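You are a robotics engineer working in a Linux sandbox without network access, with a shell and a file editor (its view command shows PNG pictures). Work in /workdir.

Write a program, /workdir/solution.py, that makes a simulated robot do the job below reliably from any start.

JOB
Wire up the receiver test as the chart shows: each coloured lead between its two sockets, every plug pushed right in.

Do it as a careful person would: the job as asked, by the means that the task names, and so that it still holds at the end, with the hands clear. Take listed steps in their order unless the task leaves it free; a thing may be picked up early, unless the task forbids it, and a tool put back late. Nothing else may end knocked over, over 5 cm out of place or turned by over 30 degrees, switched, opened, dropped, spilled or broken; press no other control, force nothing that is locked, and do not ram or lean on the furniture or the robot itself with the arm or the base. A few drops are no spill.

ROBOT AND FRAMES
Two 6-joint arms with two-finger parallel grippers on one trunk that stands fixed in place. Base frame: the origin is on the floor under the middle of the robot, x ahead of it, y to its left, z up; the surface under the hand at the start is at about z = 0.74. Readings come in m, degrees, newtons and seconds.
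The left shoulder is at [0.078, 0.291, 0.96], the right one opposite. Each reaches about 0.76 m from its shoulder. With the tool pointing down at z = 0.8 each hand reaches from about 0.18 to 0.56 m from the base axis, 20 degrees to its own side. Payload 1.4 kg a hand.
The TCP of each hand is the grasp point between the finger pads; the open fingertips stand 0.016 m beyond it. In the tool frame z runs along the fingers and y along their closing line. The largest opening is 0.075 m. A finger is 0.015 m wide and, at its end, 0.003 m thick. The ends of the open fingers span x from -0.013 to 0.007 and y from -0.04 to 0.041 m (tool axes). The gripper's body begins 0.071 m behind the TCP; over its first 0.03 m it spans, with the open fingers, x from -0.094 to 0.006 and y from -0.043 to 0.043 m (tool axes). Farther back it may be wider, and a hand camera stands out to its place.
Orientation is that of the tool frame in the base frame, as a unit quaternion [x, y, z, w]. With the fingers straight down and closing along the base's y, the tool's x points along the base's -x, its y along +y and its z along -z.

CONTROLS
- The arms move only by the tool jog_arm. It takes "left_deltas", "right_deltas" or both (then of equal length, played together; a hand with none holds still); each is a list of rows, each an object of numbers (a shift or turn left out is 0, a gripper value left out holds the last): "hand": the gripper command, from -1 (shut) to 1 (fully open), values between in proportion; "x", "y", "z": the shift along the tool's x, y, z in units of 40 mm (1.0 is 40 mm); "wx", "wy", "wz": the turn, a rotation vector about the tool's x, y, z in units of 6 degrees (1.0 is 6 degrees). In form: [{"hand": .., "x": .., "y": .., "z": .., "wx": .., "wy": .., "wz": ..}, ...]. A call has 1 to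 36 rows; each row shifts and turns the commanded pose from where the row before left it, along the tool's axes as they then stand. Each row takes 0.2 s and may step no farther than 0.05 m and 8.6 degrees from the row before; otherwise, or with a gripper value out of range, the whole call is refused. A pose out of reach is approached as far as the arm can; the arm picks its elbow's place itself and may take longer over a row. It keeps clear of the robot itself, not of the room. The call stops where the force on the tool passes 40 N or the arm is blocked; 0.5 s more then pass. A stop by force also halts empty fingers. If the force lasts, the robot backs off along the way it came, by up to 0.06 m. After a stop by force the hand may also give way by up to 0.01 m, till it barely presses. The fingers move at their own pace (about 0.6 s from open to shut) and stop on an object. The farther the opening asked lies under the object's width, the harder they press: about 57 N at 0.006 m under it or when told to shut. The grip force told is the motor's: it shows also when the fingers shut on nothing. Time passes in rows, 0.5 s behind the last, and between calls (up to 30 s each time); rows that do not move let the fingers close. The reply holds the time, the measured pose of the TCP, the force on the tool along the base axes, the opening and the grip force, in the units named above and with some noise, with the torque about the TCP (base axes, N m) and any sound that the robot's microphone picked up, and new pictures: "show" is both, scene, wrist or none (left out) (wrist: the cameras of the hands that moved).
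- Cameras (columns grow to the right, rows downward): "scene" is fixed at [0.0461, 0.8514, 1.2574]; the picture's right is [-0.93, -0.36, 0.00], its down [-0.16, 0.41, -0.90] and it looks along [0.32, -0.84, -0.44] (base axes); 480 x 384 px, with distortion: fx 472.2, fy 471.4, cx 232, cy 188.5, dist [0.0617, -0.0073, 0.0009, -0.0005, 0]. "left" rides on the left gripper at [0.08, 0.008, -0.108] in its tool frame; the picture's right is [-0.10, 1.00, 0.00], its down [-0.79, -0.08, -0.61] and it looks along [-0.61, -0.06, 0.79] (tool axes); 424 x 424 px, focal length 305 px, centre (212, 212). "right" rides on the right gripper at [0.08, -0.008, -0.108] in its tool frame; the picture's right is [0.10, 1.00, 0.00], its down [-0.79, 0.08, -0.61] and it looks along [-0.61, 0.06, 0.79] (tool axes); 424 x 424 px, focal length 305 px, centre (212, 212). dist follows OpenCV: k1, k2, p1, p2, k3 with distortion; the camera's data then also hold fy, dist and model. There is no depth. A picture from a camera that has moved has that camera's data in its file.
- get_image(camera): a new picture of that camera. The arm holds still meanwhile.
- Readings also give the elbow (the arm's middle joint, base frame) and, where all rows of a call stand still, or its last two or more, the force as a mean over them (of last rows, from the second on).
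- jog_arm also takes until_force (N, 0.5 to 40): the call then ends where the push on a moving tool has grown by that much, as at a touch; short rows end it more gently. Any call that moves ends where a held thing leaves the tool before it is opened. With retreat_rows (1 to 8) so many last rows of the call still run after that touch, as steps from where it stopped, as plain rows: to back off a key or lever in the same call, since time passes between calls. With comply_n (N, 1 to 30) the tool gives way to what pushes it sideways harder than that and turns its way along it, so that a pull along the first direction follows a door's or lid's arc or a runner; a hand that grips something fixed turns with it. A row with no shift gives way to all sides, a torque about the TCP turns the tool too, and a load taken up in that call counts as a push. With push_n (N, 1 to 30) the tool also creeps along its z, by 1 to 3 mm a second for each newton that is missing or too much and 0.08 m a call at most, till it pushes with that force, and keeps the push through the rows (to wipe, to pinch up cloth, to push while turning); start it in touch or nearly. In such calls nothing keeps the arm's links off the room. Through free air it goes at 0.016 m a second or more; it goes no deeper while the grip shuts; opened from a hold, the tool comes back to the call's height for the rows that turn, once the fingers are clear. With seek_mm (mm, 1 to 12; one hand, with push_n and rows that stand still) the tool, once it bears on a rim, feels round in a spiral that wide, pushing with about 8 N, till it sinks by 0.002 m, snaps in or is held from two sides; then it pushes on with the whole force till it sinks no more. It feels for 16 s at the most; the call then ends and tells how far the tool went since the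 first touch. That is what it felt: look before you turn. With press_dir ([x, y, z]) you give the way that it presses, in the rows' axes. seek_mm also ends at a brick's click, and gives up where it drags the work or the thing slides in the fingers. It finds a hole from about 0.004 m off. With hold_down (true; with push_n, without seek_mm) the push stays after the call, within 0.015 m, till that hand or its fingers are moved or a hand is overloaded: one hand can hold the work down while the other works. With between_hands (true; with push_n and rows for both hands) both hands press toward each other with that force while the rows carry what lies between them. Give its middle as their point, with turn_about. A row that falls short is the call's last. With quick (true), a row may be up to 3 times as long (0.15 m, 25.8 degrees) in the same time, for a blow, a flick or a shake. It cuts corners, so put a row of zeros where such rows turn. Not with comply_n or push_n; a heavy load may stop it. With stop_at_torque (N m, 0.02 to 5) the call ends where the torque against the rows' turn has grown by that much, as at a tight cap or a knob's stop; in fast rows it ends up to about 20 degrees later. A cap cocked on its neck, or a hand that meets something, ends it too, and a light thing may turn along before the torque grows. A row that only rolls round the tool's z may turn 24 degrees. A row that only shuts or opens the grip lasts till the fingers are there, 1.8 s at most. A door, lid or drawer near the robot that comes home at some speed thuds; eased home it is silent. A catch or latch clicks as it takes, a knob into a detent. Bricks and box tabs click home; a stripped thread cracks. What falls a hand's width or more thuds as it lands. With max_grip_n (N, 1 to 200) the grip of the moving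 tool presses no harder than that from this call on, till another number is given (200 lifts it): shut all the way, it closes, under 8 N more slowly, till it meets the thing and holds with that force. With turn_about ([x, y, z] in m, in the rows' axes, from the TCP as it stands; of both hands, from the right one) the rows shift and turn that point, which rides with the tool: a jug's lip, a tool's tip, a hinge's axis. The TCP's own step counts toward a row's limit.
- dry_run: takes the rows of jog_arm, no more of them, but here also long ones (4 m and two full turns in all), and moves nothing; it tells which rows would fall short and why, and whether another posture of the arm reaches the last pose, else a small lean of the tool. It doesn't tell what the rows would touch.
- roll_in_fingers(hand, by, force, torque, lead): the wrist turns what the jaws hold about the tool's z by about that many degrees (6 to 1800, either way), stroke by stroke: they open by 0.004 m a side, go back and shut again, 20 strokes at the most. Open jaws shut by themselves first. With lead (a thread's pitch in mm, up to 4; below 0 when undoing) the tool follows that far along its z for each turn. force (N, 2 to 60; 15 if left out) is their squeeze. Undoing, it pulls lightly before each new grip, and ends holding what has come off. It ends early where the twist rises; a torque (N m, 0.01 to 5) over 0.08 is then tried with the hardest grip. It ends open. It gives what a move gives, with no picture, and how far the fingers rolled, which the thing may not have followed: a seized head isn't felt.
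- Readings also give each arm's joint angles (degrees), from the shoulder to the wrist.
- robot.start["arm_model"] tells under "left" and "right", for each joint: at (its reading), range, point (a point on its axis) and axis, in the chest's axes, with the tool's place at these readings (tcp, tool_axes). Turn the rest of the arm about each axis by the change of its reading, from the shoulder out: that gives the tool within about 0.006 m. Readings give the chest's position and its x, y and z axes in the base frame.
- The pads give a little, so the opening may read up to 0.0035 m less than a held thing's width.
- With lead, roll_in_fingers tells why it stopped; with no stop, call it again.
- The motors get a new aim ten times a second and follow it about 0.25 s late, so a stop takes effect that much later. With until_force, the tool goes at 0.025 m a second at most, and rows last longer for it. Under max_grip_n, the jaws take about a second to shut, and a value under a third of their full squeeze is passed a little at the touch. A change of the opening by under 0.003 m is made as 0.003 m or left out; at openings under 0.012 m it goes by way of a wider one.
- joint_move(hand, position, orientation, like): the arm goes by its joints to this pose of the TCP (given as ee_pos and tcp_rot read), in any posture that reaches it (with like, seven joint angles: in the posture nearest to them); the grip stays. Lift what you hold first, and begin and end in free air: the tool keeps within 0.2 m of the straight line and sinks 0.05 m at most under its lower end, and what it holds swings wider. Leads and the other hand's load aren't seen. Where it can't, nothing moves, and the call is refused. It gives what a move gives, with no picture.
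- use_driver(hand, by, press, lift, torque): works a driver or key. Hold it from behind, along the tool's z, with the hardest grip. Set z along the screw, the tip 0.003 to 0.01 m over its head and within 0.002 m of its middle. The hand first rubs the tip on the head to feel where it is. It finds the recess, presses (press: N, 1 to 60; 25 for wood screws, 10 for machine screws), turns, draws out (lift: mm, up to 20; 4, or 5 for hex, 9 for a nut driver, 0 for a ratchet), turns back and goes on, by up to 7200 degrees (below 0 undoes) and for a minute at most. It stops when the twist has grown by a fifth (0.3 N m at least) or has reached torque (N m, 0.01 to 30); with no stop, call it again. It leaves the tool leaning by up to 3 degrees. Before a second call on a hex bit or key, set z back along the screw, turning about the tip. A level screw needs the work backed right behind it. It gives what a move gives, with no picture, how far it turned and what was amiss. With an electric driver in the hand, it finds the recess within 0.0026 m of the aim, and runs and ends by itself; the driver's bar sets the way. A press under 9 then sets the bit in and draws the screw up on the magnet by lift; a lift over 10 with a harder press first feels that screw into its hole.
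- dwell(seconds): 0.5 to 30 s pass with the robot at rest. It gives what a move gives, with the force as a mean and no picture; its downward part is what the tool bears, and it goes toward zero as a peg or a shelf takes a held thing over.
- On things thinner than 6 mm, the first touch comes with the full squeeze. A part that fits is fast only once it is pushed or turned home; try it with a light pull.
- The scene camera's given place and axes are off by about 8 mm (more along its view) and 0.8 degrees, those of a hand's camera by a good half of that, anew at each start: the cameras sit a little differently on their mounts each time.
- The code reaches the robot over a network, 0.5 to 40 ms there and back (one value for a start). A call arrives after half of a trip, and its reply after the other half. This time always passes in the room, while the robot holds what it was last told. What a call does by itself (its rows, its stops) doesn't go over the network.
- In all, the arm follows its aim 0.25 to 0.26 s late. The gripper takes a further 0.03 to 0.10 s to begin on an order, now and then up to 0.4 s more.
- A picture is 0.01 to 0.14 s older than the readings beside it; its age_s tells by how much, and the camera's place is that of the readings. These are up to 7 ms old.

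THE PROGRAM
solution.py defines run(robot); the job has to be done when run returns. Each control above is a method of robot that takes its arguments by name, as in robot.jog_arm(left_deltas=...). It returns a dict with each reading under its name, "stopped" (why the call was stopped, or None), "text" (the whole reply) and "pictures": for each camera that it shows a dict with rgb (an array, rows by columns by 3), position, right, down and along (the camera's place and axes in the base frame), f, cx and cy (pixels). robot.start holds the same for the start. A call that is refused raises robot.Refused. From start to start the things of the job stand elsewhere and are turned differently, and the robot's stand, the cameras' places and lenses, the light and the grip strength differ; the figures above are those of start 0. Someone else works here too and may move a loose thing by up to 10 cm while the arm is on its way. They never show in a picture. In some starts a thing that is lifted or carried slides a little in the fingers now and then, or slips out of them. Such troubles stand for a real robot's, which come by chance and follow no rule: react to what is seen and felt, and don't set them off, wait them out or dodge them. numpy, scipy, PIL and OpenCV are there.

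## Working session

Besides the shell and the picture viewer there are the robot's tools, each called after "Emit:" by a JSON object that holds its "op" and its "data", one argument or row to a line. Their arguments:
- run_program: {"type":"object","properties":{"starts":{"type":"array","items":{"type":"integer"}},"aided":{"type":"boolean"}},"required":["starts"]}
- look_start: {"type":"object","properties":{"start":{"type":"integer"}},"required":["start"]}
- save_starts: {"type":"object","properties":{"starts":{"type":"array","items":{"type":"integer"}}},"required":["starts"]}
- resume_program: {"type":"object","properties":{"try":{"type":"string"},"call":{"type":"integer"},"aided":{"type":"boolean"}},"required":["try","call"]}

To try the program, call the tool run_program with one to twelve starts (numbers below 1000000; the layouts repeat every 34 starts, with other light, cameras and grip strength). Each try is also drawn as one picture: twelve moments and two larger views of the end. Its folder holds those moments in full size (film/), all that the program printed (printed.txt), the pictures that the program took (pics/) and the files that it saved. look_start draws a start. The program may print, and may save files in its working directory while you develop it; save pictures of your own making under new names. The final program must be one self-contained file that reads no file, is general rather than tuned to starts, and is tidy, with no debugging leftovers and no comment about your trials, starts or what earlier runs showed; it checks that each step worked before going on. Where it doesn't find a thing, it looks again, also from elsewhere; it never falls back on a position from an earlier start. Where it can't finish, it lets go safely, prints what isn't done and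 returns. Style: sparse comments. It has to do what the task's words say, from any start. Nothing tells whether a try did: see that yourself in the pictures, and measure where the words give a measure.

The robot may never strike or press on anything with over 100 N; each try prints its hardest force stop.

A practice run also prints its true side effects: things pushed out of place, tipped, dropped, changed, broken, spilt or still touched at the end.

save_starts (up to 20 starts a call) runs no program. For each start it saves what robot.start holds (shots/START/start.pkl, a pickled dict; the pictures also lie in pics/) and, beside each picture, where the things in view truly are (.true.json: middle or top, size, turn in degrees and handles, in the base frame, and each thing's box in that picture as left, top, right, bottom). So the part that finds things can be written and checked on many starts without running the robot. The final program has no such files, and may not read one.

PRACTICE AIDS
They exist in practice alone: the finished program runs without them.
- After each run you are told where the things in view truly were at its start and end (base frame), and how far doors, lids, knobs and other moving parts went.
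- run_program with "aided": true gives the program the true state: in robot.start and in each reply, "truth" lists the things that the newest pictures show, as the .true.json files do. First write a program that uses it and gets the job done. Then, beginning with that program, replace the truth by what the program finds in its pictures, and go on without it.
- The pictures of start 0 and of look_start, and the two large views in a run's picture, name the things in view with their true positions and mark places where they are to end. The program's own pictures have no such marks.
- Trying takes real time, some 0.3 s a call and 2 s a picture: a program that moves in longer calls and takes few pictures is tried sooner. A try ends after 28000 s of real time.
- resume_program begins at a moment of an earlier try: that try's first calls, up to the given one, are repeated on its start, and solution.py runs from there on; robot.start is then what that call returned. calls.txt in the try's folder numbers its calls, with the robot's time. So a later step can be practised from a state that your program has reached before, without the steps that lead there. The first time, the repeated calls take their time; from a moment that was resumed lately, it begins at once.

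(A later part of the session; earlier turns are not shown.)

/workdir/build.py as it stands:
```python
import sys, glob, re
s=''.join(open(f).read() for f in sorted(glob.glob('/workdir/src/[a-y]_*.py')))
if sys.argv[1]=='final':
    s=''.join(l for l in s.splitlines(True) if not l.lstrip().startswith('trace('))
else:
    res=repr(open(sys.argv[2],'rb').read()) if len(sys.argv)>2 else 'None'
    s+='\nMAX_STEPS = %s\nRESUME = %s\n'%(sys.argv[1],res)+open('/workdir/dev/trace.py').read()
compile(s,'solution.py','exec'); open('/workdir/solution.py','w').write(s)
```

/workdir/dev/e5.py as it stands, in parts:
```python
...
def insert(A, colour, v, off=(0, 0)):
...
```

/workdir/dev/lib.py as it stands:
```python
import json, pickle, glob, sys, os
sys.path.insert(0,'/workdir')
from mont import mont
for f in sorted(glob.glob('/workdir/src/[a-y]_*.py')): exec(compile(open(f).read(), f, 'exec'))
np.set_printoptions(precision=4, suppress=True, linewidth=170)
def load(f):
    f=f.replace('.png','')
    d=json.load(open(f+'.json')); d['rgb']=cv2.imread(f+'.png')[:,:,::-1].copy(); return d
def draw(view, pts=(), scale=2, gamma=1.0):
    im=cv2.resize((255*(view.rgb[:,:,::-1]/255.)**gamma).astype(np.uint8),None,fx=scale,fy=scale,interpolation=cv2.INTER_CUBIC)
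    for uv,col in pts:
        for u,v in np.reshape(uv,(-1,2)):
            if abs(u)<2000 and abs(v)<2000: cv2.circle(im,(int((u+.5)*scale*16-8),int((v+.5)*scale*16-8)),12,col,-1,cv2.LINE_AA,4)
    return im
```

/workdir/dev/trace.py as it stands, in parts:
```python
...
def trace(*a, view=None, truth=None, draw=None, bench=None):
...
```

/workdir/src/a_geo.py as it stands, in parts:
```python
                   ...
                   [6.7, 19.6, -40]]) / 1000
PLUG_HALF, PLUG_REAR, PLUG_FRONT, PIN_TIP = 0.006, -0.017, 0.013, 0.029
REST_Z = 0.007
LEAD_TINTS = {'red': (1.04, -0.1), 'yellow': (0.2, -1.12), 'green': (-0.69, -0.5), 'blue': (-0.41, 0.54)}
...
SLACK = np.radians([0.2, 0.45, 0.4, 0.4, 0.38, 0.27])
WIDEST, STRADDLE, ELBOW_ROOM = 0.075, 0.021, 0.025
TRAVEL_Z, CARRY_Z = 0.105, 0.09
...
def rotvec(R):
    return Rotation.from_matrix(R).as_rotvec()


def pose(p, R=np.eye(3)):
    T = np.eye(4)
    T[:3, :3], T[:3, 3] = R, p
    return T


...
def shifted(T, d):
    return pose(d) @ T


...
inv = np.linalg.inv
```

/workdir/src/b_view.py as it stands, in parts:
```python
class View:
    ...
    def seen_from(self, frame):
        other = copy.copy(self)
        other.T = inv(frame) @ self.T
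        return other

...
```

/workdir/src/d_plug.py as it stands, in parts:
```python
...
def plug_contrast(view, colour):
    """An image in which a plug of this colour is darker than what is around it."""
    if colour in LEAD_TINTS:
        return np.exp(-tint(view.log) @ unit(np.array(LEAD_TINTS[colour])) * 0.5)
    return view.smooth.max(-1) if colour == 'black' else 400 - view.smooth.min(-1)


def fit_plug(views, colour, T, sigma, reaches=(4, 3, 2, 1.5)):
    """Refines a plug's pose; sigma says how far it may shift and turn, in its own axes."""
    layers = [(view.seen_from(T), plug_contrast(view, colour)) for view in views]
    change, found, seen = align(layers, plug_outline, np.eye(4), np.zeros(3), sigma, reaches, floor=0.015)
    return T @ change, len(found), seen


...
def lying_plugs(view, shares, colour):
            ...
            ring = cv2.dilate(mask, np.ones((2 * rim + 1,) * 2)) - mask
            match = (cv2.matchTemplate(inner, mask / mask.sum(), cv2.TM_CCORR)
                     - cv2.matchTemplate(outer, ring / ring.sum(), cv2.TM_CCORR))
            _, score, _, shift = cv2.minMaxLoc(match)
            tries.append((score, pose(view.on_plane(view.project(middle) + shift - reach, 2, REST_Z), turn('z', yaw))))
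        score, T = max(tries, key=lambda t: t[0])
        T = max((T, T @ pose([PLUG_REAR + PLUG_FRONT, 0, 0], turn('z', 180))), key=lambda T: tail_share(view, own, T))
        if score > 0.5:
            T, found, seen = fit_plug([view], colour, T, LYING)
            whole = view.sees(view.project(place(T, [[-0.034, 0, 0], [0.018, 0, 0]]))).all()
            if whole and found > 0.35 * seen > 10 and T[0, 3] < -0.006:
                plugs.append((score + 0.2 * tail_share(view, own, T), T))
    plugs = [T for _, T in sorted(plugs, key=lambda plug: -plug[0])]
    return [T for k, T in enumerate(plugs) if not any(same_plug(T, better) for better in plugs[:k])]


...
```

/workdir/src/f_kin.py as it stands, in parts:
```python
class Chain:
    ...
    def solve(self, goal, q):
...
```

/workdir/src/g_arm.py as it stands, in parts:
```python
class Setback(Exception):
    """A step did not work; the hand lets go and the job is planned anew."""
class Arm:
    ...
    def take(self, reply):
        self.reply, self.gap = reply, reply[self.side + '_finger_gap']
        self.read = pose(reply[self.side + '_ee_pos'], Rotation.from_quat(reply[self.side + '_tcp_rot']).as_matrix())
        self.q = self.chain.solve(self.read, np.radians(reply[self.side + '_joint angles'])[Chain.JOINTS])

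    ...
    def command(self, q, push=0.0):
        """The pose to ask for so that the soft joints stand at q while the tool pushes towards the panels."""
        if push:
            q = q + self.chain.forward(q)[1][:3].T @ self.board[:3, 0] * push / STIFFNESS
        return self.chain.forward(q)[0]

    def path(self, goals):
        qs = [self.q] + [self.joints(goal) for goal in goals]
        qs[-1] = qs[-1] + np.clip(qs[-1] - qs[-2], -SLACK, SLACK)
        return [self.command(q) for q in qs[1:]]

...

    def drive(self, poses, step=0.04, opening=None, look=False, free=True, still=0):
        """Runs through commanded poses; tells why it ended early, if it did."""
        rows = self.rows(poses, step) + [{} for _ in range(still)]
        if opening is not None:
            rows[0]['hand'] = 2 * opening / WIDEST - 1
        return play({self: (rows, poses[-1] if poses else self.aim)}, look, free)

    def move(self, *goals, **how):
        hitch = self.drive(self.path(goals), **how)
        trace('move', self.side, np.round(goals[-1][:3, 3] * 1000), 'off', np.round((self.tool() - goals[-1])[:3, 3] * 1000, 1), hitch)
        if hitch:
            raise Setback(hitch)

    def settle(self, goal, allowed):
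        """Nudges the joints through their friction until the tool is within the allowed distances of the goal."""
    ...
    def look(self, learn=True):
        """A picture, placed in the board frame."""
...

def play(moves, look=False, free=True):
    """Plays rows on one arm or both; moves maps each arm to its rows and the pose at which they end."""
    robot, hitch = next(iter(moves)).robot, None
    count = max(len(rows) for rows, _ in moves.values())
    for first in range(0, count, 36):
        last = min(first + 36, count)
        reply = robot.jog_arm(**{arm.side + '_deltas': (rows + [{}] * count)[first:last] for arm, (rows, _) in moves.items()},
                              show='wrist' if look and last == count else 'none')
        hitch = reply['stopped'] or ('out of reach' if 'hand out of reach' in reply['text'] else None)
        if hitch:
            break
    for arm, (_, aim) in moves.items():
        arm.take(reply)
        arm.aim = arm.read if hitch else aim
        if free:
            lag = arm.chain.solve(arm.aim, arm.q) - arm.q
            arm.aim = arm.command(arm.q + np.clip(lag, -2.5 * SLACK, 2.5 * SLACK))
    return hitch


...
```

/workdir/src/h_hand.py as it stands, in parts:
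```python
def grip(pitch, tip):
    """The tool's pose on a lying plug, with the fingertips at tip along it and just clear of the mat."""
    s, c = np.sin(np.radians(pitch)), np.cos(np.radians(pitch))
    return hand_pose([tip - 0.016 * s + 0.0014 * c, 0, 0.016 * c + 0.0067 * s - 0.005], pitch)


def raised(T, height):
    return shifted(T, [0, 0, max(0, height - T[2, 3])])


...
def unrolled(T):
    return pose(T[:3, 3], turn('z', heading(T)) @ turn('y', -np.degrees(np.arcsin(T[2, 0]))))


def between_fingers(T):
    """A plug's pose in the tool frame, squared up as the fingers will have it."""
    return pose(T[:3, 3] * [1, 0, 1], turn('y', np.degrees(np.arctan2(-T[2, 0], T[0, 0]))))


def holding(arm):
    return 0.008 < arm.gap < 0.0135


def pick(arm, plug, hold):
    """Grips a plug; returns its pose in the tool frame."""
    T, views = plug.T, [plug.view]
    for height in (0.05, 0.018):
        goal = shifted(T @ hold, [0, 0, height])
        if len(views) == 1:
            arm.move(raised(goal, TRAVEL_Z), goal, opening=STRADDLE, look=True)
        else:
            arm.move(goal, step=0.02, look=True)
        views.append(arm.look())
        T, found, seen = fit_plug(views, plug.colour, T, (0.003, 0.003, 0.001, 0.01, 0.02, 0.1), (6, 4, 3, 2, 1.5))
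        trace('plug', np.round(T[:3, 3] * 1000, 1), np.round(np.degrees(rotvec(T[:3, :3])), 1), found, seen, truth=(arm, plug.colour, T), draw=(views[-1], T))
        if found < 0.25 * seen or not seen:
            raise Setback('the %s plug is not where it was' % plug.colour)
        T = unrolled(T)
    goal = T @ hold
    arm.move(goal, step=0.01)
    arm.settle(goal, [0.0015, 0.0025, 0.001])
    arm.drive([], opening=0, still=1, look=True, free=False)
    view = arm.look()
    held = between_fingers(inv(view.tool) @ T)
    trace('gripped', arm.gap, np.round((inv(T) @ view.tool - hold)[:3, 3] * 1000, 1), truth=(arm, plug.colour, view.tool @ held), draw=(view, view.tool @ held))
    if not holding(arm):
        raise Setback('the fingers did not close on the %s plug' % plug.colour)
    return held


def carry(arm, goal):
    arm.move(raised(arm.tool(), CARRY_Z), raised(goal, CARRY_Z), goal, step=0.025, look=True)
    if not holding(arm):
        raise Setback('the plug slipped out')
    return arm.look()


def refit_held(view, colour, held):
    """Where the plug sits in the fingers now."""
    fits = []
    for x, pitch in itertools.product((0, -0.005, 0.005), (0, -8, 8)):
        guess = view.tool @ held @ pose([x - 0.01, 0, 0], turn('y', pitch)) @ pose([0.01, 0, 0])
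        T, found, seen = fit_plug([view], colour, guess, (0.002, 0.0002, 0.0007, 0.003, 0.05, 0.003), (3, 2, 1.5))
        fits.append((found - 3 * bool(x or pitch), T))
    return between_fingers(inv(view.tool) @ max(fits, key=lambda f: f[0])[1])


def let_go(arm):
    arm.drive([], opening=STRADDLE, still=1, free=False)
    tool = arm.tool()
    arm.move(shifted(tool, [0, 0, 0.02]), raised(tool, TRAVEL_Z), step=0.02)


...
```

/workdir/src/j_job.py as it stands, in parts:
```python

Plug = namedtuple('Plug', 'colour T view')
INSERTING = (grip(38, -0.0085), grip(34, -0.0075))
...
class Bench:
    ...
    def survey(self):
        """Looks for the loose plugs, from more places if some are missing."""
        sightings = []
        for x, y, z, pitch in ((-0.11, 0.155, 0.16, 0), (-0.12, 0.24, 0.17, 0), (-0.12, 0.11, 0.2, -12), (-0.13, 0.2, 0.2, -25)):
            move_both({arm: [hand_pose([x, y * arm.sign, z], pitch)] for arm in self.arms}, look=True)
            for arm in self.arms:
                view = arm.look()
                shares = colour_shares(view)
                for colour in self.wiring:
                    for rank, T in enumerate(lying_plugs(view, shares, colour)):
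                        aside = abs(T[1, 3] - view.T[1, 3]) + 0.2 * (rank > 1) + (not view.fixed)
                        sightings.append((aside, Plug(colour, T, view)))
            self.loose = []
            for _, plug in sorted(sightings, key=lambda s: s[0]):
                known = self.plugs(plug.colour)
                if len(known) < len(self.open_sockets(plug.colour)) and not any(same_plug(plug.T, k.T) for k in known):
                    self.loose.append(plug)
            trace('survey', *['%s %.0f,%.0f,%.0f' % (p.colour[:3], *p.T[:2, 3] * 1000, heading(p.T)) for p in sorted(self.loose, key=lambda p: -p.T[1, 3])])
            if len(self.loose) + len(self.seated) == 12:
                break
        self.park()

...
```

```bash
cd /workdir; python3 - <<'E'
import re
def sub(f,*pairs):
    s=open(f).read()
    for a,b in zip(pairs[::2],pairs[1::2]):
        assert a in s,(f,a); s=s.replace(a,b)
    open(f,'w').write(s)
open('dev/ed.py','w').write('''def sub(f,*pairs):
    f='/workdir/'+f; s=open(f).read()
    for a,b in zip(pairs[::2],pairs[1::2]):
        assert a in s,(f,a); s=s.replace(a,b)
    open(f,'w').write(s)
def between(f,a,b,new):
    f='/workdir/'+f; s=open(f).read(); i=s.index(a); j=s.index(b,i+1) if b else len(s); open(f,'w').write(s[:i]+new+s[j:])
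''')
import sys; sys.path.insert(0,'dev')
from ed import *
sub('src/a_geo.py',"0.006, -0.017, 0.013, 0.029","0.0057, -0.0178, 0.0131, 0.029","REST_Z = 0.007","REST_Z = 0.0072")
sub('src/g_arm.py',"look=False, free=True, still=0","look=False, still=0","look, free)","look)","def play(moves, look=False, free=True)","def play(moves, look=False)",
"""        if free:
            lag = arm.chain.solve(arm.aim, arm.q) - arm.q
            arm.aim = arm.command(arm.q + np.clip(lag, -2.5 * SLACK, 2.5 * SLACK))
""","""        trace('   lag', arm.side, np.round(np.degrees(arm.chain.solve(arm.aim, arm.q) - arm.q), 2))
""",
"""reply[self.side + '_finger_gap']
""","""reply[self.side + '_finger_gap']
        self.holding = 0.008 < self.gap < 0.0135 and reply[self.side + '_finger_force'] > 12
""")
sub('src/h_hand.py',", free=False","","0.0067 * s - 0.005]","0.0067 * s - 0.0032]","""def holding(arm):
    return 0.008 < arm.gap < 0.0135


""","","holding(arm)","arm.holding")
between('src/h_hand.py','def pick(','def carry(','''def pick(arm, plug, hold):
    """Grips a plug; returns its pose in the tool frame."""
    T = plug.T
    for height in (0.05, 0.018):
        goal = shifted(T @ hold, [0, 0, height])
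        if T is plug.T:
            arm.move(raised(goal, TRAVEL_Z), goal, opening=STRADDLE, look=True)
        else:
            arm.move(goal, step=0.02, look=True)
        view = arm.look()
        T, found, seen = fit_plug(view, plug.colour, T, (0.0002, 0.003, 0.003, 0.003, 0.005, 0.1), (6, 4, 3, 2, 1.5))
        trace('plug', np.round(T[:3, 3] * 1000, 1), np.round(np.degrees(rotvec(T[:3, :3])), 1), found, seen, truth=(arm, plug.colour, T), draw=(view, T))
        if found < 0.25 * seen or not seen:
            raise Setback('the %s plug is not where it was' % plug.colour)
        T = unrolled(T)
    goal = T @ hold
    arm.move(goal, step=0.01)
    arm.settle(goal, [0.0015, 0.0025, 0.0012])
    arm.drive([], opening=0, still=1, look=True)
    view = arm.look()
    held = refit_held(view, plug.colour, between_fingers(inv(view.tool) @ T))
    trace('gripped', arm.gap, arm.reply[arm.side + '_finger_force'], np.round((inv(held) - hold)[:3, 3] * 1000, 1), truth=(arm, plug.colour, view.tool @ held), draw=(view, view.tool @ held))
    if not arm.holding:
        raise Setback('the fingers did not close on the %s plug' % plug.colour)
    return held


''')
between('src/h_hand.py','def refit_held(','def let_go(','''def refit_held(view, colour, held):
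    """Where the plug sits in the fingers now."""
    fits = []
    for z in (0, -0.002, 0.002):
        guess = view.tool @ held @ pose([0, 0, z])
        T, found, seen = fit_plug(view, colour, guess, (0.0002, 0.0002, 0.002, 0.001, 0.006, 0.001), (3, 2, 1.5))
        fits.append((found - 2 * bool(z), T))
    trace('  refit', [f[0] for f in fits], seen)
    return between_fingers(inv(view.tool) @ max(fits, key=lambda f: f[0])[1])


''')
sub('src/d_plug.py',"def fit_plug(views,","def fit_plug(view,","    layers = [(view.seen_from(T), plug_contrast(view, colour)) for view in views]\n","    layers = [(view.seen_from(T), plug_contrast(view, colour))]\n","fit_plug([view], colour","fit_plug(view, colour")
sub('src/j_job.py',"'colour T view'","'colour T'","Plug(colour, T, view)","Plug(colour, T)")
E
cat > dev/lg.sh <<'E'
#!/bin/bash
# compact log: dev/lg.sh 018_start8 [from regex]
grep -v -e ' dry ' -e ' both None' -e ' look .* True' -e ' settle' -e ' lag ' -e ' refit' -e 'move .* None' /workdir/runs/$1/log.txt | sed -n "/${2:-.}/,\$p" | cut -c1-${3:-200} | tr -s ' '
E
chmod +x dev/lg.sh; python3 build.py 8
```

```text
(no output)
```

Emit:
{"op": "run_program", "data": {
  "starts": [8],
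  "aided": true
}}

```text
start 8: the program ran to its end; ended at 256 s after 182 calls; force stops 12, the hardest at 69 N; side effects: none; picture: runs/019_start8/film.png
truly, at the start (base frame, m): red test lead middle [0.344, 0.35, 0.753]; red banana plug middle [0.431, 0.381, 0.756], turned -89.0 degrees; red banana plug middle [0.432, 0.323, 0.756], turned -89.0 degrees; black test lead middle [0.348, 0.13, 0.753]; black banana plug middle [0.435, 0.161, 0.756], turned -89.0 degrees; black banana plug middle [0.436, 0.103, 0.756], turned -89.0 degrees; yellow test lead middle [0.346, 0.24, 0.753]; yellow banana plug middle [0.433, 0.271, 0.756], turned -89.0 degrees; yellow banana plug middle [0.434, 0.213, 0.756], turned -89.0 degrees; green test lead middle [0.351, -0.089, 0.753]; green banana plug middle [0.438, -0.059, 0.756], turned -89.0 degrees; green banana plug middle [0.439, -0.117, 0.756], turned -89.0 degrees; blue test lead middle [0.349, 0.02, 0.753]; blue banana plug middle [0.436, 0.051, 0.756], turned -89.0 degrees; blue banana plug middle [0.437, -0.007, 0.756], turned -89.0 degrees; white test lead middle [0.353, -0.199, 0.753]
truly, at the end (base frame, m): red test lead middle [0.344, 0.35, 0.753]; red banana plug middle [0.432, 0.381, 0.756], turned -89.0 degrees; red banana plug middle [0.432, 0.323, 0.756], turned -89.0 degrees; black test lead middle [0.351, 0.176, 0.753]; black banana plug middle [0.438, 0.19, 0.756], turned -97.0 degrees; black banana plug middle [0.438, 0.167, 0.756], turned -79.0 degrees; yellow test lead middle [0.394, 0.157, 0.775]; yellow banana plug middle [0.458, 0.141, 0.814], turned -121.0 degrees; yellow banana plug middle [0.479, 0.141, 0.801], turned -88.0 degrees; green test lead middle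 [0.39, -0.021, 0.77]; green banana plug middle [0.488, 0.014, 0.802], turned -89.0 degrees; green banana plug middle [0.444, -0.114, 0.756], turned -129.0 degrees; blue test lead middle [0.359, -0.073, 0.753]; blue banana plug middle [0.443, -0.019, 0.756], turned -79.0 degrees; blue banana plug middle [0.443, -0.141, 0.756], turned -115.0 degrees; white test lead middle [0.353, -0.2, 0.753]
step limit
```

```bash
cd /workdir; dev/lg.sh 019_start8 . 190
```

```text
 2 2.9 search left True True #1
 2 2.9 search right True True #2
 3 5.3 survey red -63,304,-0 red -63,246,0 yel -62,194,-1 yel -62,136,3 bla -63,84,0 bla -63,27,0 blu -63,-26,-0 blu -63,-84,-0 gre -63,-136,-0 gre -63,-194,-0 whi -63,-246,-0 whi -63,-
 4 8.0 STEP 1
 8 8.0 SHIFT black [-63. 84.] [-60. 112.] left 0
 9 9.9 plug [-63.1 84. 6.5] [-0. 0. -0.1] 55 60 | true-est [ 0.4 -0. 0.5] 90
 10 10.9 plug [-63.1 84.1 6.5] [0. 0. 0.] 55 60 | true-est [ 0.4 -0.1 0.5] 90
 12 12.8 gripped 0.0109 52.3 [ 0. 0. -1.2] | true-est [0.4 0. 0.4] 91
 13 15.0 lay | true-est [ 0.4 -0.2 0.7] 91
 17 20.6 survey red -63,304,0 red -63,246,0 yel -63,194,-2 yel -62,136,3 bla -60,112,-1 bla -62,30,-14 blu -63,-26,-0 blu -63,-84,0 gre -63,-136,-0 gre -63,-194,0 whi -63,-246,-0 whi -63,
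 18 23.2 STEP 2
 22 23.2 SHIFT black [-62. 30.] [-60. 88.] left 0
 23 25.4 plug [-61.8 29.1 6.8] [ -0. -0. -14.2] 55 60 | true-est [ 0.3 -1.1 0.2] 90
 24 26.4 plug [-61.8 29. 6.6] [ -0. -0. -14.1] 55 60 | true-est [ 0.3 -1. 0.4] 90
 28 30.0 gripped 0.0109 52.0 [-1. 0. -1.5] | true-est [ 0.8 -1. 0.4] 91
 29 32.4 lay | true-est [ 0.2 -0.5 0.7] 90
 33 38.1 survey red -63,304,-0 red -63,246,0 yel -62,194,-2 yel -62,136,3 bla -60,90,6 blu -63,-26,0 blu -63,-84,1 gre -63,-136,-0 gre -63,-194,0 whi -63,-246,-0 whi -63,-304,0
 34 39.8 survey red -63,304,0 red -63,246,0 yel -62,194,-2 yel -62,136,3 bla -60,90,6 blu -63,-26,0 blu -63,-84,1 gre -63,-136,-0 gre -63,-194,0 whi -63,-246,0 whi -63,-304,-1
 35 41.5 TEXT right hand out of reach, approached as far as the arm can: row 3 (row 3: joint 4 at its end (1 is at the shoulder); short by 0.005 m and 1.0 degrees)
 35 41.5 both out of reach
 35 41.5 survey red -63,304,0 red -63,246,0 yel -62,194,-2 yel -62,136,4 bla -60,90,6 blu -63,-26,-0 blu -63,-84,-0 gre -63,-136,-1 gre -63,-194,0 whi -63,-246,0 whi -63,-304,-1
 36 43.0 TEXT right hand out of reach, approached as far as the arm can: row 1 (row 1: joint 4 at its end (1 is at the shoulder); short by 0.017 m and 5.0 degrees)
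 36 43.0 both out of reach
 36 43.0 survey red -63,304,0 red -63,246,0 yel -68,194,7 yel -62,136,4 bla -60,90,6 blu -63,-26,-0 blu -63,-84,-0 gre -63,-136,-1 gre -63,-194,0 whi -63,-246,0 whi -63,-304,-1
 37 45.5 STEP 3
 41 45.5 SHIFT blue [-63. -84.] [ -60. -112.] right 0
 42 48.1 plug [-62.8 -83.9 6.3] [-0. 0. 0.1] 55 60 | true-est [-0.5 -0.1 0.7] 90
 43 49.1 plug [-62.8 -84. 6.3] [-0. 0. 0.] 56 60 | true-est [-0.5 -0. 0.7] 90
 46 51.7 gripped 0.0109 52.2 [-0.8 0. -0.3] | true-est [-0.4 0.4 0.6] 90
 47 54.1 lay | true-est [-0.7 0.1 0.4] 90
 53 60.9 survey red -63,304,-0 red -63,246,-0 yel -62,194,-2 yel -62,136,3 bla -60,90,6 blu -62,-29,13 blu -61,-112,0 gre -63,-136,0 gre -63,-194,0 whi -63,-246,-0 whi -63,-304,0
 54 62.6 survey red -63,304,-0 red -63,246,-0 yel -62,194,-2 yel -62,136,3 bla -60,90,6 blu -62,-29,13 blu -61,-112,0 gre -63,-136,0 gre -63,-194,0 whi -63,-246,0 whi -63,-304,-1
 55 64.5 TEXT right hand out of reach, approached as far as the arm can: row 4 (row 4: joint 4 at its end (1 is at the shoulder); short by 0.034 m and 4.0 degrees)
 55 64.5 both out of reach
 55 64.5 survey red -63,304,-0 red -63,246,-0 yel -62,194,-2 yel -62,136,3 bla -60,90,6 blu -62,-28,12 blu -61,-112,-0 bla -59,-124,178 gre -63,-137,-1 gre -63,-194,0 whi -63,-246,0 whi -
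 56 67.1 STEP 4
 60 67.1 SHIFT blue [ -61. -112.] [ -60. -218.] right 0
 61 69.5 plug [ -60.9 -112.3 6.4] [-0. 0. -0.2] 55 60 | true-est [0.2 0.3 0.6] 90
 62 70.5 plug [ -60.9 -112.3 6.4] [-0. 0. 0.1] 55 60 | true-est [0.2 0.2 0.6] 90
 68 75.2 gripped 0.0109 51.7 [-2. 0. -1.7] | true-est [ 0.3 -0.7 0.1] 90
 69 78.0 lay | true-est [ 0.5 0.1 -0.3] 90
 75 84.7 survey red -63,304,0 red -63,246,0 yel -62,194,-2 yel -62,136,3 bla -60,90,6 blu -67,-48,46 gre -63,-136,-0 gre -63,-194,0 bla -72,-205,-7 blu -61,-219,-18 whi -63,-246,-0 whi -6
 76 87.2 STEP 5
 78 87.2 SEAT yellow [-62. 136.] 4 left
 79 88.9 plug [-62.2 136.4 5.9] [ 0. -0. 1.2] 37 60 | true-est [-0.6 -0.4 1.1] 90
 80 89.9 plug [-62.2 136. 6. ] [ 0. -0. 0.2] 40 60 | true-est [-0.6 -0. 1. ] 90
 82 91.8 gripped 0.0107 52.6 [-1.8 0. 8.7] | true-est [-0.7 -0.5 0.8] 90
 83 93.8 held [0. 0. 0.3] [0. 0. 0.] | true-est [-0.3 -0.3 0.4] 89
 84 96.2 tip [-1.5 -4.6 -1.8] aim [0. 0.] target [0. 0.] | true-est [-0.6 -0.2 1. ] 89
 85 98.8 tip [ 5.1 -0.1 2.5] aim [3.8 1.5] target [0. 0.] | true-est [-2.1 0.5 0.4] 87
 86 101.3 push 21 None False 0.0107
 86 101.3 tip [ 7.4 -0.1 1.4] aim [3.8 1.5] target [0. 0.] | true-est [-1.6 0.5 0.8] 86
 87 103.7 tip [ 5. -0.1 2.5] aim [3.9 0.8] target [0. 0.] | true-est [ 3.7 0.6 -0.6] 89
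 88 106.3 push 21 None False 0.0107
 88 106.3 tip [ 7.1 -0.1 1.3] aim [3.9 0.8] target [0. 0.] | true-est [ 4.7 0.5 -1.1] 89
 89 108.6 tip [ 1.3 -0.1 2.5] aim [3.9 0.1] target [0. 0.] | true-est [ 9.5 0.4 -1.9] 90
 90 111.2 tip [ 0.3 -0. 2.9] aim [ 4. -1.1] target [0. 0.] | true-est [10.4 0.4 -2.1] 90
 91 113.7 tip [-0.6 -0. 2.7] aim [ 4. -2.6] target [0. 0.] | true-est [10.2 0.5 -1.8] 91
 92 116.3 tip [-0. 0. 2.8] aim [ 4. -3.9] target [0. 0.] | true-est [ 9.8 0.4 -1.9] 91
 93 118.9 tip [-0.2 -0. 1.7] aim [ 4. -5.3] target [0. 0.] | true-est [ 9.9 0.4 -2.3] 91
 94 121.4 tip [-0. 0. 2.] aim [ 4. -6.4] target [ 0. -0.25] | true-est [ 9.7 0.5 -2.2] 92
 95 124.0 tip [-0. -0.1 1.7] aim [ 4. -7.6] target [ 0. -0.25] | true-est [ 9.8 0.5 -2. ] 92
 96 126.6 tip [-0. -0. 1.8] aim [ 4. -8.5] target [ 0. -0.25] | true-est [ 9.8 0.5 -2.1] 92
 97 129.2 tip [ 0.1 -0. 1.9] aim [ 4. -9.8] target [ 0. -0.5] | true-est [ 9.7 0.4 -2. ] 92
 98 131.7 tip [-0.1 -0.1 1.8] aim [ 4. -11.] target [ 0. -0.5] | true-est [ 9.8 0.5 -1.9] 92
 99 134.3 tip [ 0. -0. 1.8] aim [ 4. -12.2] target [ 0. -0.5] | true-est [ 9.7 0.7 -1.8] 92
 100 136.9 tip [ 0. -0.2 1.5] aim [ 4.1 -13.3] target [ 0. -0.5] | true-est [10.7 0.7 -1.6] 92
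 101 139.5 tip [-0. -0.3 1.6] aim [ 4.2 -14.3] target [ 0. -0.5] | true-est [10.7 0.7 -1.6] 92
 102 140.4 SETBACK the yellow plug found no hole
 105 144.6 survey red -64,304,-0 red -64,246,0 yel -57,188,42 bla -61,113,-8 blu -67,-48,45 gre -64,-137,-0 gre -63,-194,0 bla -72,-204,-7 blu -61,-219,-18 whi -64,-246,0 whi -64,-304,0
 106 146.5 survey red -64,304,-0 red -64,246,-1 yel -57,188,42 bla -61,113,-8 blu -67,-48,45 gre -64,-137,-0 gre -63,-194,0 bla -69,-204,-8 blu -60,-219,-20 whi -64,-246,-0 whi -63,-304,-0
 107 148.5 TEXT right hand out of reach, approached as far as the arm can: row 3 (row 3: joint 4 at its end (1 is at the shoulder); short by 0.007 m and 1.0 degrees)
 107 148.5 both out of reach
 107 148.5 survey red -64,304,-0 red -64,246,-1 yel -57,188,42 bla -61,113,-8 blu -67,-48,45 gre -64,-137,-1 gre -63,-194,0 bla -69,-204,-8 blu -60,-219,-20 whi -64,-246,-0 whi -63,-304,-0
 108 150.0 TEXT right hand out of reach, approached as far as the arm can: row 1 (row 1: joint 4 at its end (1 is at the shoulder); short by 0.016 m and 5.0 degrees)
 108 150.0 both out of reach
 108 150.0 survey red -64,304,-0 red -64,246,-1 yel -57,188,42 bla -61,113,-8 blu -67,-48,45 gre -64,-137,-1 gre -63,-194,0 bla -69,-204,-8 blu -60,-219,-20 whi -64,-246,-0 whi -63,-304,-0
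 109 152.7 STEP 6
 111 152.7 SEAT yellow [-57. 188.] 4 left
 112 154.6 plug [-58. 188.8 6.3] [-0. 0. 40.7] 32 60 | true-est [-0.1 0.1 0.7] 90
 113 155.6 plug [-58.2 189.1 6.4] [-0. 0. 39.9] 50 60 | true-est [ 0.2 -0.2 0.6] 90
 116 158.2 gripped 0.0109 52.1 [-0.6 0. -1.2] | true-est [-0. 0.1 -0.2] 90
 117 161.0 held [-0. 0. 0.] [ 0. -0. 0.] | true-est [-0.3 0.4 0.9] 91
 118 163.3 tip [-0.7 -3.5 11.4] aim [0. 0.] target [0. 0.] | true-est [ 0.4 -0.1 0.5] 89
 119 165.9 tip [-0.2 -3.5 11.2] aim [ 2.9 -9.5] target [0. 0.] | true-est [-0.1 -0.3 1.1] 91
 120 168.5 tip [ 0. -3.5 10.9] aim [ 4.7 -15.1] target [0. 0.] | true-est [-0.4 -0.4 0.6] 91
 121 171.0 tip [ 0. -3.5 10.3] aim [ 6.4 -20.5] target [0. 0.] | true-est [-0.4 -0.4 1.4] 93
 122 173.6 tip [ 0.2 -3.5 9.3] aim [ 8.2 -25.7] target [0. 0.] | true-est [-0.5 -0.5 1.2] 94
 123 176.2 STOPPED stopped in row 10 (left hand): the force on the tool passed its limit at 41 N (the readings are from after the stop); the commanded pose is now the measured one
 123 176.2 tip [-0.2 -2.5 12.6] aim [ 9.9 -30.3] target [0. 0.] | true-est [-0. -0.5 2.2] 95
 124 177.4 STOPPED stopped in row 4 (left hand): the force on the tool passed its limit at 42 N (the readings are from after the stop); the commanded pose is now the measured one
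 124 177.4 tip [-0.5 -2.4 12.8] aim [ 11.2 -36.6] target [0. 0.] | true-est [-0.8 0.3 2.2] 97
 125 178.6 STOPPED stopped in row 4 (left hand): the force on the tool passed its limit at 43 N (the readings are from after the stop); the commanded pose is now the measured one
 125 178.6 tip [-0.4 -2.3 13.3] aim [ 12.4 -43. ] target [0. 0.] | true-est [-0.9 0.5 2.2] 98
 126 179.7 STOPPED stopped in row 3 (left hand): the force on the tool passed its limit at 46 N (the readings are from after the stop); the commanded pose is now the measured one
 126 179.7 tip [-0. -2.2 13.6] aim [ 13.6 -49.7] target [0. 0.] | true-est [-1.4 0.3 2. ] 98
 127 180.8 STOPPED stopped in row 3 (left hand): the force on the tool passed its limit at 51 N (the readings are from after the stop); the commanded pose is now the measured one
 127 180.8 tip [ 0.6 -3. 14.1] aim [ 14.6 -56.5] target [0. 0.] | true-est [-1.1 0.1 1.8] 99
 128 181.9 STOPPED stopped in row 3 (left hand): the force on the tool passed its limit at 56 N (the readings are from after the stop); the commanded pose is now the measured one
 128 181.9 tip [-0.9 -1.8 14.5] aim [ 16.2 -63.6] target [0. 0.] | true-est [-0.5 -0.2 1.7] 100
 129 183.0 STOPPED stopped in row 3 (left hand): the force on the tool passed its limit at 60 N (the readings are from after the stop); the commanded pose is now the measured one
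 129 183.0 tip [ 0.1 -1.1 14.5] aim [ 17.1 -70.8] target [0. 0.] | true-est [-1.6 0.2 2. ] 100
 130 184.1 STOPPED stopped in row 3 (left hand): the force on the tool passed its limit at 46 N (the readings are from after the stop); the commanded pose is now the measured one
 130 184.1 tip [ 0.9 -2.7 15.3] aim [ 17.6 -78.1] target [0. 0.] | true-est [-0.5 -0.3 1.7] 101
 131 185.2 STOPPED stopped in row 3 (left hand): the force on the tool passed its limit at 64 N (the readings are from after the stop); the commanded pose is now the measured one
 131 185.2 tip [-1.3 0.2 15.2] aim [ 19. -85.7] target [0. 0.] | true-est [-0.1 -0.2 1.9] 101
 132 186.3 STOPPED stopped in row 3 (left hand): the force on the tool passed its limit at 60 N (the readings are from after the stop); the commanded pose is now the measured one
 132 186.3 tip [-0.4 1.3 16. ] aim [ 18.9 -93.3] target [0. 0.] | true-est [-1.2 -0.2 1.5] 102
 133 187.3 STOPPED stopped in row 3 (left hand): the force on the tool passed its limit at 56 N (the readings are from after the stop); the commanded pose is now the measured one
 133 187.3 tip [ 1.6 -0.2 16.8] aim [ 18.2 -101.3] target [0. 0.] | true-est [-1.2 0.2 2.1] 103
 134 188.4 STOPPED stopped in row 3 (left hand): the force on the tool passed its limit at 69 N (the readings are from after the stop); the commanded pose is now the measured one
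 134 188.4 move left [-65. 82. -45.] off [ 16.1 -12.4 118.4] stopped in row 3 (left hand): the force on the tool passed its limit at 69 N (the readings are from after the stop); the comman
 134 188.4 SETBACK stopped in row 3 (left hand): the force on the tool passed its limit at 69 N (the readings are from after the stop); the commanded pose is now the measured one
 137 192.3 survey red -64,304,0 red -64,246,0 bla -61,113,-8 blu -67,-48,44 gre -64,-137,-0 gre -64,-194,1 bla -92,-201,161 blu -61,-219,-19 whi -64,-246,-0 whi -64,-304,0
 138 194.3 survey red -64,305,-0 red -64,247,1 bla -61,113,-8 blu -67,-48,44 gre -64,-137,-0 gre -64,-194,1 bla -92,-201,161 blu -61,-219,-21 whi -64,-246,-0 whi -64,-304,-0
 139 196.4 TEXT right hand out of reach, approached as far as the arm can: row 4 (row 4: joint 4 at its end (1 is at the shoulder); short by 0.033 m and 3.0 degrees)
 139 196.4 both out of reach
 139 196.4 survey red -64,305,-0 red -64,247,1 bla -61,113,-8 blu -68,-48,45 gre -65,-137,-1 gre -64,-194,1 bla -92,-201,161 blu -61,-219,-21 whi -64,-246,-0 whi -64,-304,-0
 140 198.0 TEXT right hand out of reach, approached as far as the arm can: row 1 (row 1: joint 4 at its end (1 is at the shoulder); short by 0.015 m and 5.0 degrees)
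 140 198.0 both out of reach
 140 198.0 survey red -64,305,-0 red -64,247,1 bla -61,113,-8 blu -68,-48,44 gre -65,-137,-1 gre -64,-194,1 bla -92,-201,161 blu -61,-219,-21 whi -64,-246,-0 whi -64,-304,-0
 141 200.8 STEP 7
 145 200.8 SHIFT blue [-68. -48.] [-60. -98.] right 0
 146 203.7 plug [-67.4 -48.4 6.5] [-0. 0. 43.5] 55 60 | true-est [1.7 1.5 0.5] 90
 147 204.6 plug [-67.5 -48.3 5.8] [ 0. -0. 43.3] 54 60 | true-est [1.8 1.4 1.2] 90
 150 207.2 gripped 0.0109 51.8 [ 0.8 0. -1. ] | true-est [0.8 1.4 1. ] 90
 151 210.2 lay | true-est [ 1.5 -0.3 0.7] 89
 159 218.6 survey red -64,304,0 red -64,246,0 bla -61,113,-8 blu -59,-96,9 gre -64,-137,-0 gre -64,-194,2 bla -71,-202,-16 blu -60,-218,-27 whi -64,-246,0 whi -64,-304,0
 160 220.4 survey red -64,304,-0 red -64,246,-0 bla -61,113,-8 blu -59,-96,9 gre -64,-137,-0 gre -64,-194,2 bla -71,-202,-16 blu -60,-217,-29 whi -64,-246,0 whi -64,-304,-1
 161 222.4 TEXT right hand out of reach, approached as far as the arm can: row 4 (row 4: joint 4 at its end (1 is at the shoulder); short by 0.035 m and 4.0 degrees)
 161 222.4 both out of reach
 161 222.4 survey red -64,304,-0 red -64,246,-0 bla -61,113,-8 blu -59,-96,10 gre -64,-137,-1 gre -64,-194,2 bla -71,-202,-16 blu -60,-217,-29 whi -64,-246,0 whi -64,-304,-1
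 162 224.1 TEXT left hand out of reach, approached as far as the arm can: row 1 (row 1: joint 4 at its end (1 is at the shoulder); short by 0.005 m and 1.0 degrees)
 162 224.1 TEXT right hand out of reach, approached as far as the arm can: row 1 (row 1: joint 4 at its end (1 is at the shoulder); short by 0.016 m and 5.0 degrees)
 162 224.1 both out of reach
 162 224.1 survey red -64,304,-0 red -64,246,-0 bla -61,113,-8 blu -59,-96,9 gre -64,-137,-1 gre -64,-194,2 bla -71,-202,-16 blu -60,-217,-29 whi -64,-246,0 whi -64,-304,-1
 163 226.7 STEP 8
 165 226.7 SEAT green [ -64. -137.] 7 right
 166 229.1 plug [ -64.4 -136.7 6.5] [-0. 0. -0.4] 57 60 | true-est [ 1.3 -0.4 0.5] 90
 167 230.0 plug [ -64.4 -136.7 6.9] [-0. 0. 0.1] 57 60 | true-est [ 1.3 -0.3 0.1] 90
 170 232.6 gripped 0.0109 52.8 [-0.6 0. -1.8] | true-est [ 1.4 -0.1 -0.5] 91
 171 234.8 held [0. 0. 0.2] [0. 0. 0.] | true-est [ 1.4 -0.1 0.4] 91
 172 237.2 tip [-1.5 5.2 -5.3] aim [0. 0.] target [0. 0.] | true-est [ 0.9 -0.3 0.7] 89
 173 239.8 tip [-0.4 1. -2.3] aim [-4.3 4.5] target [0. 0.] | true-est [-0.2 -0.3 0.8] 89
 174 242.3 tip [ 4.7 -0.4 -0.1] aim [-4.8 5.6] target [0. 0.] | true-est [-0.4 -0.1 1. ] 90
 175 244.9 TEXT heard: snap
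 175 244.9 push 21 None True 0.0109
 175 244.9 tip [16.9 -0.2 -0.3] aim [-4.8 5.6] target [0. 0.] | true-est [0.2 0.3 1.3] 90
 178 248.3 survey red -64,304,-0 red -64,246,0 bla -61,113,-8 blu -59,-97,10 gre -59,-190,-41 blu -61,-217,-27 whi -64,-246,0 whi -64,-304,0
 179 250.2 survey red -64,304,-1 red -64,247,1 bla -61,113,-8 bla -62,90,10 blu -59,-97,10 gre -59,-190,-41 blu -61,-217,-26 whi -64,-246,1 whi -64,-304,-0
 180 252.2 TEXT right hand out of reach, approached as far as the arm can: row 3 (row 3: joint 4 at its end (1 is at the shoulder); short by 0.007 m and 1.0 degrees)
 180 252.2 both out of reach
 180 252.2 survey red -64,304,-1 red -64,247,1 bla -61,113,-8 bla -62,90,10 blu -59,-97,9 gre -59,-190,-41 blu -61,-217,-26 whi -64,-246,1 whi -64,-304,-0
 181 253.7 TEXT right hand out of reach, approached as far as the arm can: row 1 (row 1: joint 4 at its end (1 is at the shoulder); short by 0.014 m and 5.0 degrees)
 181 253.7 both out of reach
 181 253.7 survey red -64,304,-1 red -64,247,1 bla -61,113,-8 bla -62,90,10 blu -59,-97,9 gre -59,-190,-41 blu -61,-217,-26 whi -64,-246,1 whi -64,-304,-0
 182 256.4 END real 427 s
```

View /workdir/runs/019_start8/film.png

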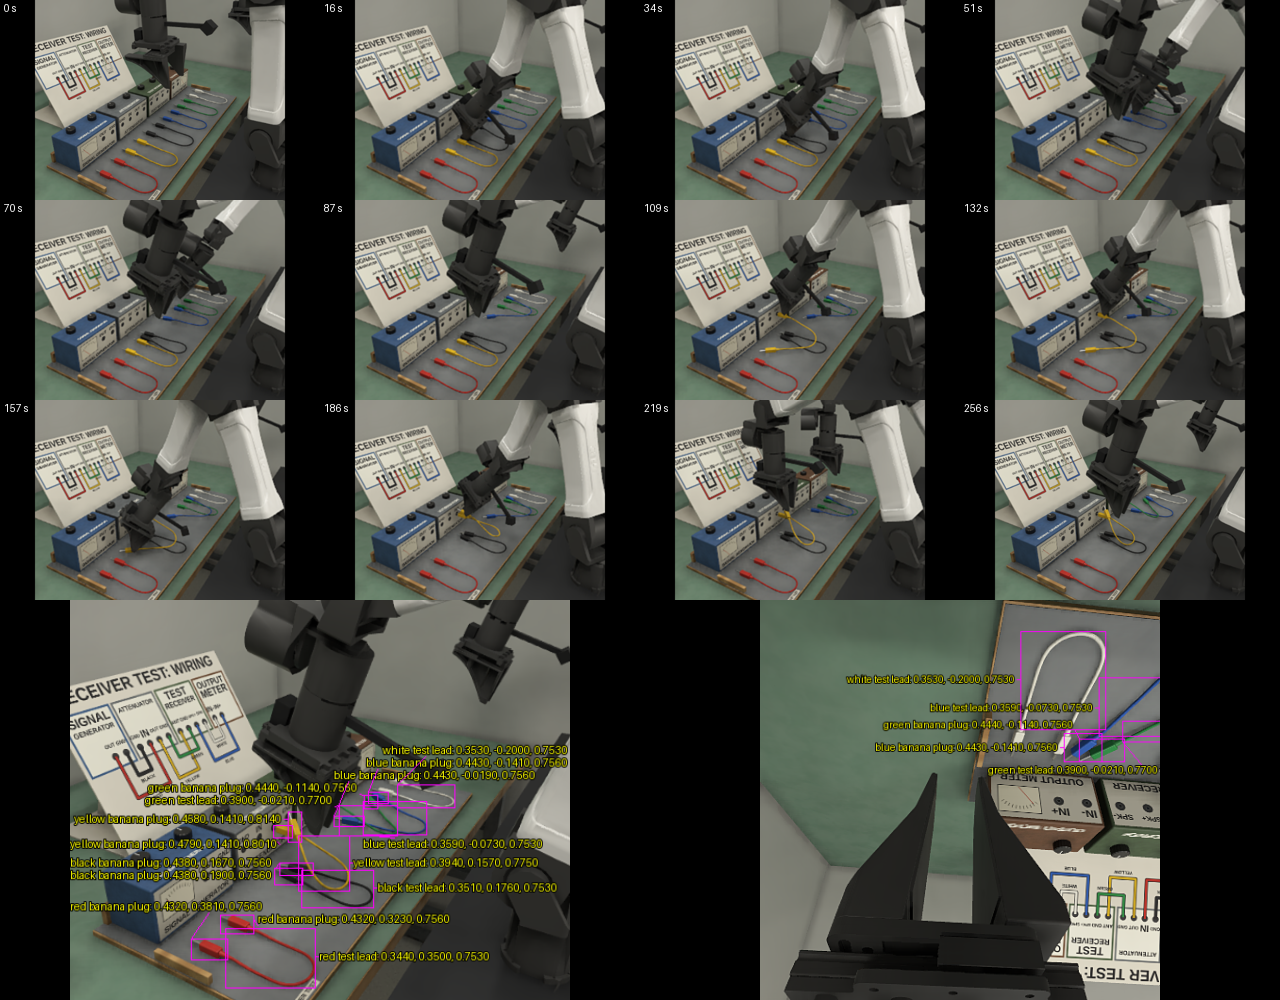

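```bash
cd /workdir; grep -e 'lag left' -e 'move left' -e 'STEP' -e TEXT -e 'look left' runs/019_start8/log.txt | cut -c1-110 | tr -s ' ' | sed -n '1,48p'; echo ...; grep -e 'lag left' -e 'move left' -e 'STEP' -e TEXT -e 'look left' runs/019_start8/log.txt | cut -c1-110 | tr -s ' ' | sed -n '/STEP 3/,/^ 86 /p'
```

```text
 1 0.7 lag left [ 0.02 -0.02 0.02 -0. 0. 0.02]
 2 2.9 lag left [-0.19 -0.43 0.46 -0.31 0.28 0.07]
 3 5.3 lag left [-0.15 0.85 -0.16 -0.26 -0.28 -0.02]
 3 5.3 look left True [ 1.5 -4. 3.4] [-0.2 -0.6 0.5] #3
 4 8.0 lag left [ 0.35 -0.28 0.39 -0.33 0.02 0.54]
 4 8.0 STEP 1
 9 9.9 lag left [ 0.11 0.44 0.72 -0.25 0.38 0.25]
 9 9.9 move left [-76. 84. 71.] off [ 2.3 -1.4 1.6] None
 9 9.9 look left True [ 0.7 1.3 -1.8] [-0.1 0.6 -0.3] #5
 10 10.9 lag left [-0.11 0.33 1.06 -1.12 0.14 0.03]
 10 10.9 move left [-76. 84. 38.] off [ 0.9 -2.2 1. ] None
 10 10.9 look left True [ 0.2 0. -0. ] [-0. 0.1 -0.1] #6
 11 11.9 lag left [-0.05 0.22 0.74 -0.74 0.2 -0.03]
 11 11.9 move left [-76. 84. 20.] off [ 0.6 0.2 -0.7] None
 12 12.8 lag left [-0.14 0.25 0.62 -0.61 0.01 -0.05]
 12 12.8 look left True [-0.3 -1.5 -0.3] [ 0.1 -0. -0.2] #7
 13 15.0 lag left [-0.15 0.59 0.36 -0.51 -0.2 -0.02]
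 13 15.0 move left [-73. 112. 40.] off [-0.4 -0.3 0.5] None
 13 15.0 look left True [-0.2 -0.6 0.5] [-0. -0.1 0. ] #8
 14 16.1 lag left [-0.4 0.47 0.25 -0.23 -0.69 -0.32]
 14 16.1 move left [-73. 112. 20.] off [-0.5 -0.1 -0.1] None
 15 17.0 lag left [-0.35 0.41 0.26 -0.2 -0.41 -0. ]
 16 18.7 lag left [-0.15 -0.35 -0.7 0.23 0.21 -0.05]
 16 18.7 move left [-73. 112. 105.] off [-2.7 -0.6 -1.4] None
 17 20.6 lag left [-0.35 0.46 -0.6 0.33 -0.13 -0.36]
 17 20.6 look left True [-0.2 0.5 0.6] [ 0.1 -0.5 0.2] #9
 18 23.2 lag left [-0.42 -0.3 0.85 -1.08 -0.53 -0.2 ]
 18 23.2 STEP 2
 23 25.4 lag left [ 0.13 1.08 0.2 -0.69 0.17 -0.01]
 23 25.4 move left [-74. 33. 71.] off [-0.5 0.9 2.5] None
 23 25.4 look left True [-0.3 1.4 -0.5] [-0. 0.6 -0. ] #11
 24 26.4 lag left [ 0.31 1.09 -0.36 -0.08 0.6 0.04]
 24 26.4 move left [-74. 32. 38.] off [-1.9 1.5 1.2] None
 24 26.4 look left True [ 0.5 0. -0.3] [-0.1 -0. 0.1] #12
 25 27.4 lag left [-0.02 0.92 -0.21 -0.73 0.03 0.03]
 25 27.4 move left [-74. 32. 20.] off [-0.8 -0.4 2.1] None
 26 28.4 lag left [-0.18 0.76 -0.49 -0.35 -0.21 0.04]
 27 29.1 lag left [-0.19 -0.36 -0.44 0.14 -0.14 0.05]
 28 30.0 lag left [-0.16 -0.38 -0.27 -0.17 -0.13 0.16]
 28 30.0 look left True [-1.1 -1.7 -1.1] [ 0.1 -0.1 -0.1] #13
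 29 32.4 lag left [-0.03 0.16 0.29 -0.17 0.52 0.23]
 29 32.4 move left [-74. 88. 39.] off [-1.3 -1.1 -2.1] None
 29 32.4 look left True [ 0.5 -0.2 1.3] [-0.1 0. -0.2] #14
 30 33.5 lag left [-0.1 0.51 0.28 -0.45 0.08 0.11]
 30 33.5 move left [-74. 88. 19.] off [-0.9 -0.1 -0.1] None
 31 34.4 lag left [-0.11 0.43 0.26 -0.37 0.13 0.19]
 32 36.1 lag left [ 0.06 -0.22 -0.66 0.23 0.08 0.23]
 32 36.1 move left [-75. 88. 105.] off [-1.6 1.2 -0.3] None
...
 37 45.5 STEP 3
 53 60.9 lag left [ 0.76 0.15 -0.63 0.47 -0.08 1.05]
 53 60.9 look left True [-0.3 2.3 0.9] [-0.1 0.3 0.2] #27
 54 62.6 lag left [ 0.14 -1.21 0.38 0.21 -0.24 0.06]
 54 62.6 look left True [ 0.2 -1.4 -0.4] [ 0.1 -0. -0.2] #29
 55 64.5 TEXT right hand out of reach, approached as far as the arm can: row 4 (row 4: joint 4 at its end (
 55 64.5 lag left [0. 0. 0. 0. 0. 0.]
 55 64.5 look left True [ 0.5 0.9 -0.3] [-0. -0.2 0.1] #31
 56 67.1 lag left [-0.48 -1.13 1.5 -1.44 -0.49 -0.69]
 56 67.1 STEP 4
 75 84.7 lag left [ 0.05 -0.49 1.04 -0.78 0.03 -0.08]
 75 84.7 look left True [-0.9 0.3 0.6] [0. 0.2 0. ] #37
 76 87.2 lag left [-0.98 -1.95 2.17 -1.3 -0.51 -1.1 ]
 76 87.2 STEP 5
 79 88.9 lag left [ 0.04 1.71 0.99 -2.89 0.39 -0.03]
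 79 88.9 move left [-79. 135. 71.] off [-2.5 -0. 5.6] None
 79 88.9 look left True [ 0. -0.3 -0.8] [-0.1 0.6 -0.2] #39
 80 89.9 lag left [-0.35 1.68 0.7 -2.74 -0.22 -0.91]
 80 89.9 move left [-79. 136. 37.] off [-3.2 -0.8 4.1] None
 80 89.9 look left True [ 0.1 -1.6 0.1] [-0. -0.1 -0.2] #40
 81 90.9 lag left [-0.65 2.77 0.5 -3.16 -0.43 -0.72]
 81 90.9 move left [-79. 136. 20.] off [-2.8 -2.2 8.8] None
 82 91.8 lag left [-0.62 2.64 0.45 -2.71 -0.47 -0.63]
 82 91.8 look left True [ 0.1 -0.4 0.3] [ 0.1 -0.1 -0. ] #41
 83 93.8 lag left [ 0.22 0.46 0.96 -1.39 0.56 -0.03]
 83 93.8 move left [-65. 64. 74.] off [ 0. -0.1 0.9] None
 83 93.8 look left True [-0.3 2.2 -0.3] [0. 0.3 0.2] #42
 84 96.2 lag left [-1.34 -0.24 -0.9 -9.51 1.79 -0.56]
 84 96.2 look left True [-3.1 -3.3 -1.2] [-0.2 0.4 -0.4] #43
 85 98.8 lag left [-1.03 -0.33 -1.06 -7.87 1.41 -0.59]
 85 98.8 look left True [-2.9 -3.3 -1.1] [-0.1 0.5 -0.5] #44
 86 101.3 lag left [-0.59 0.26 0.44 -3.71 0.27 -0.74]
```

```bash
cd /workdir; python3 dev/show.py 019_start8 a.png 3 2.2 40 41 45 46 47 48 crop=90,100,330,300
```

```text
(no output)
```

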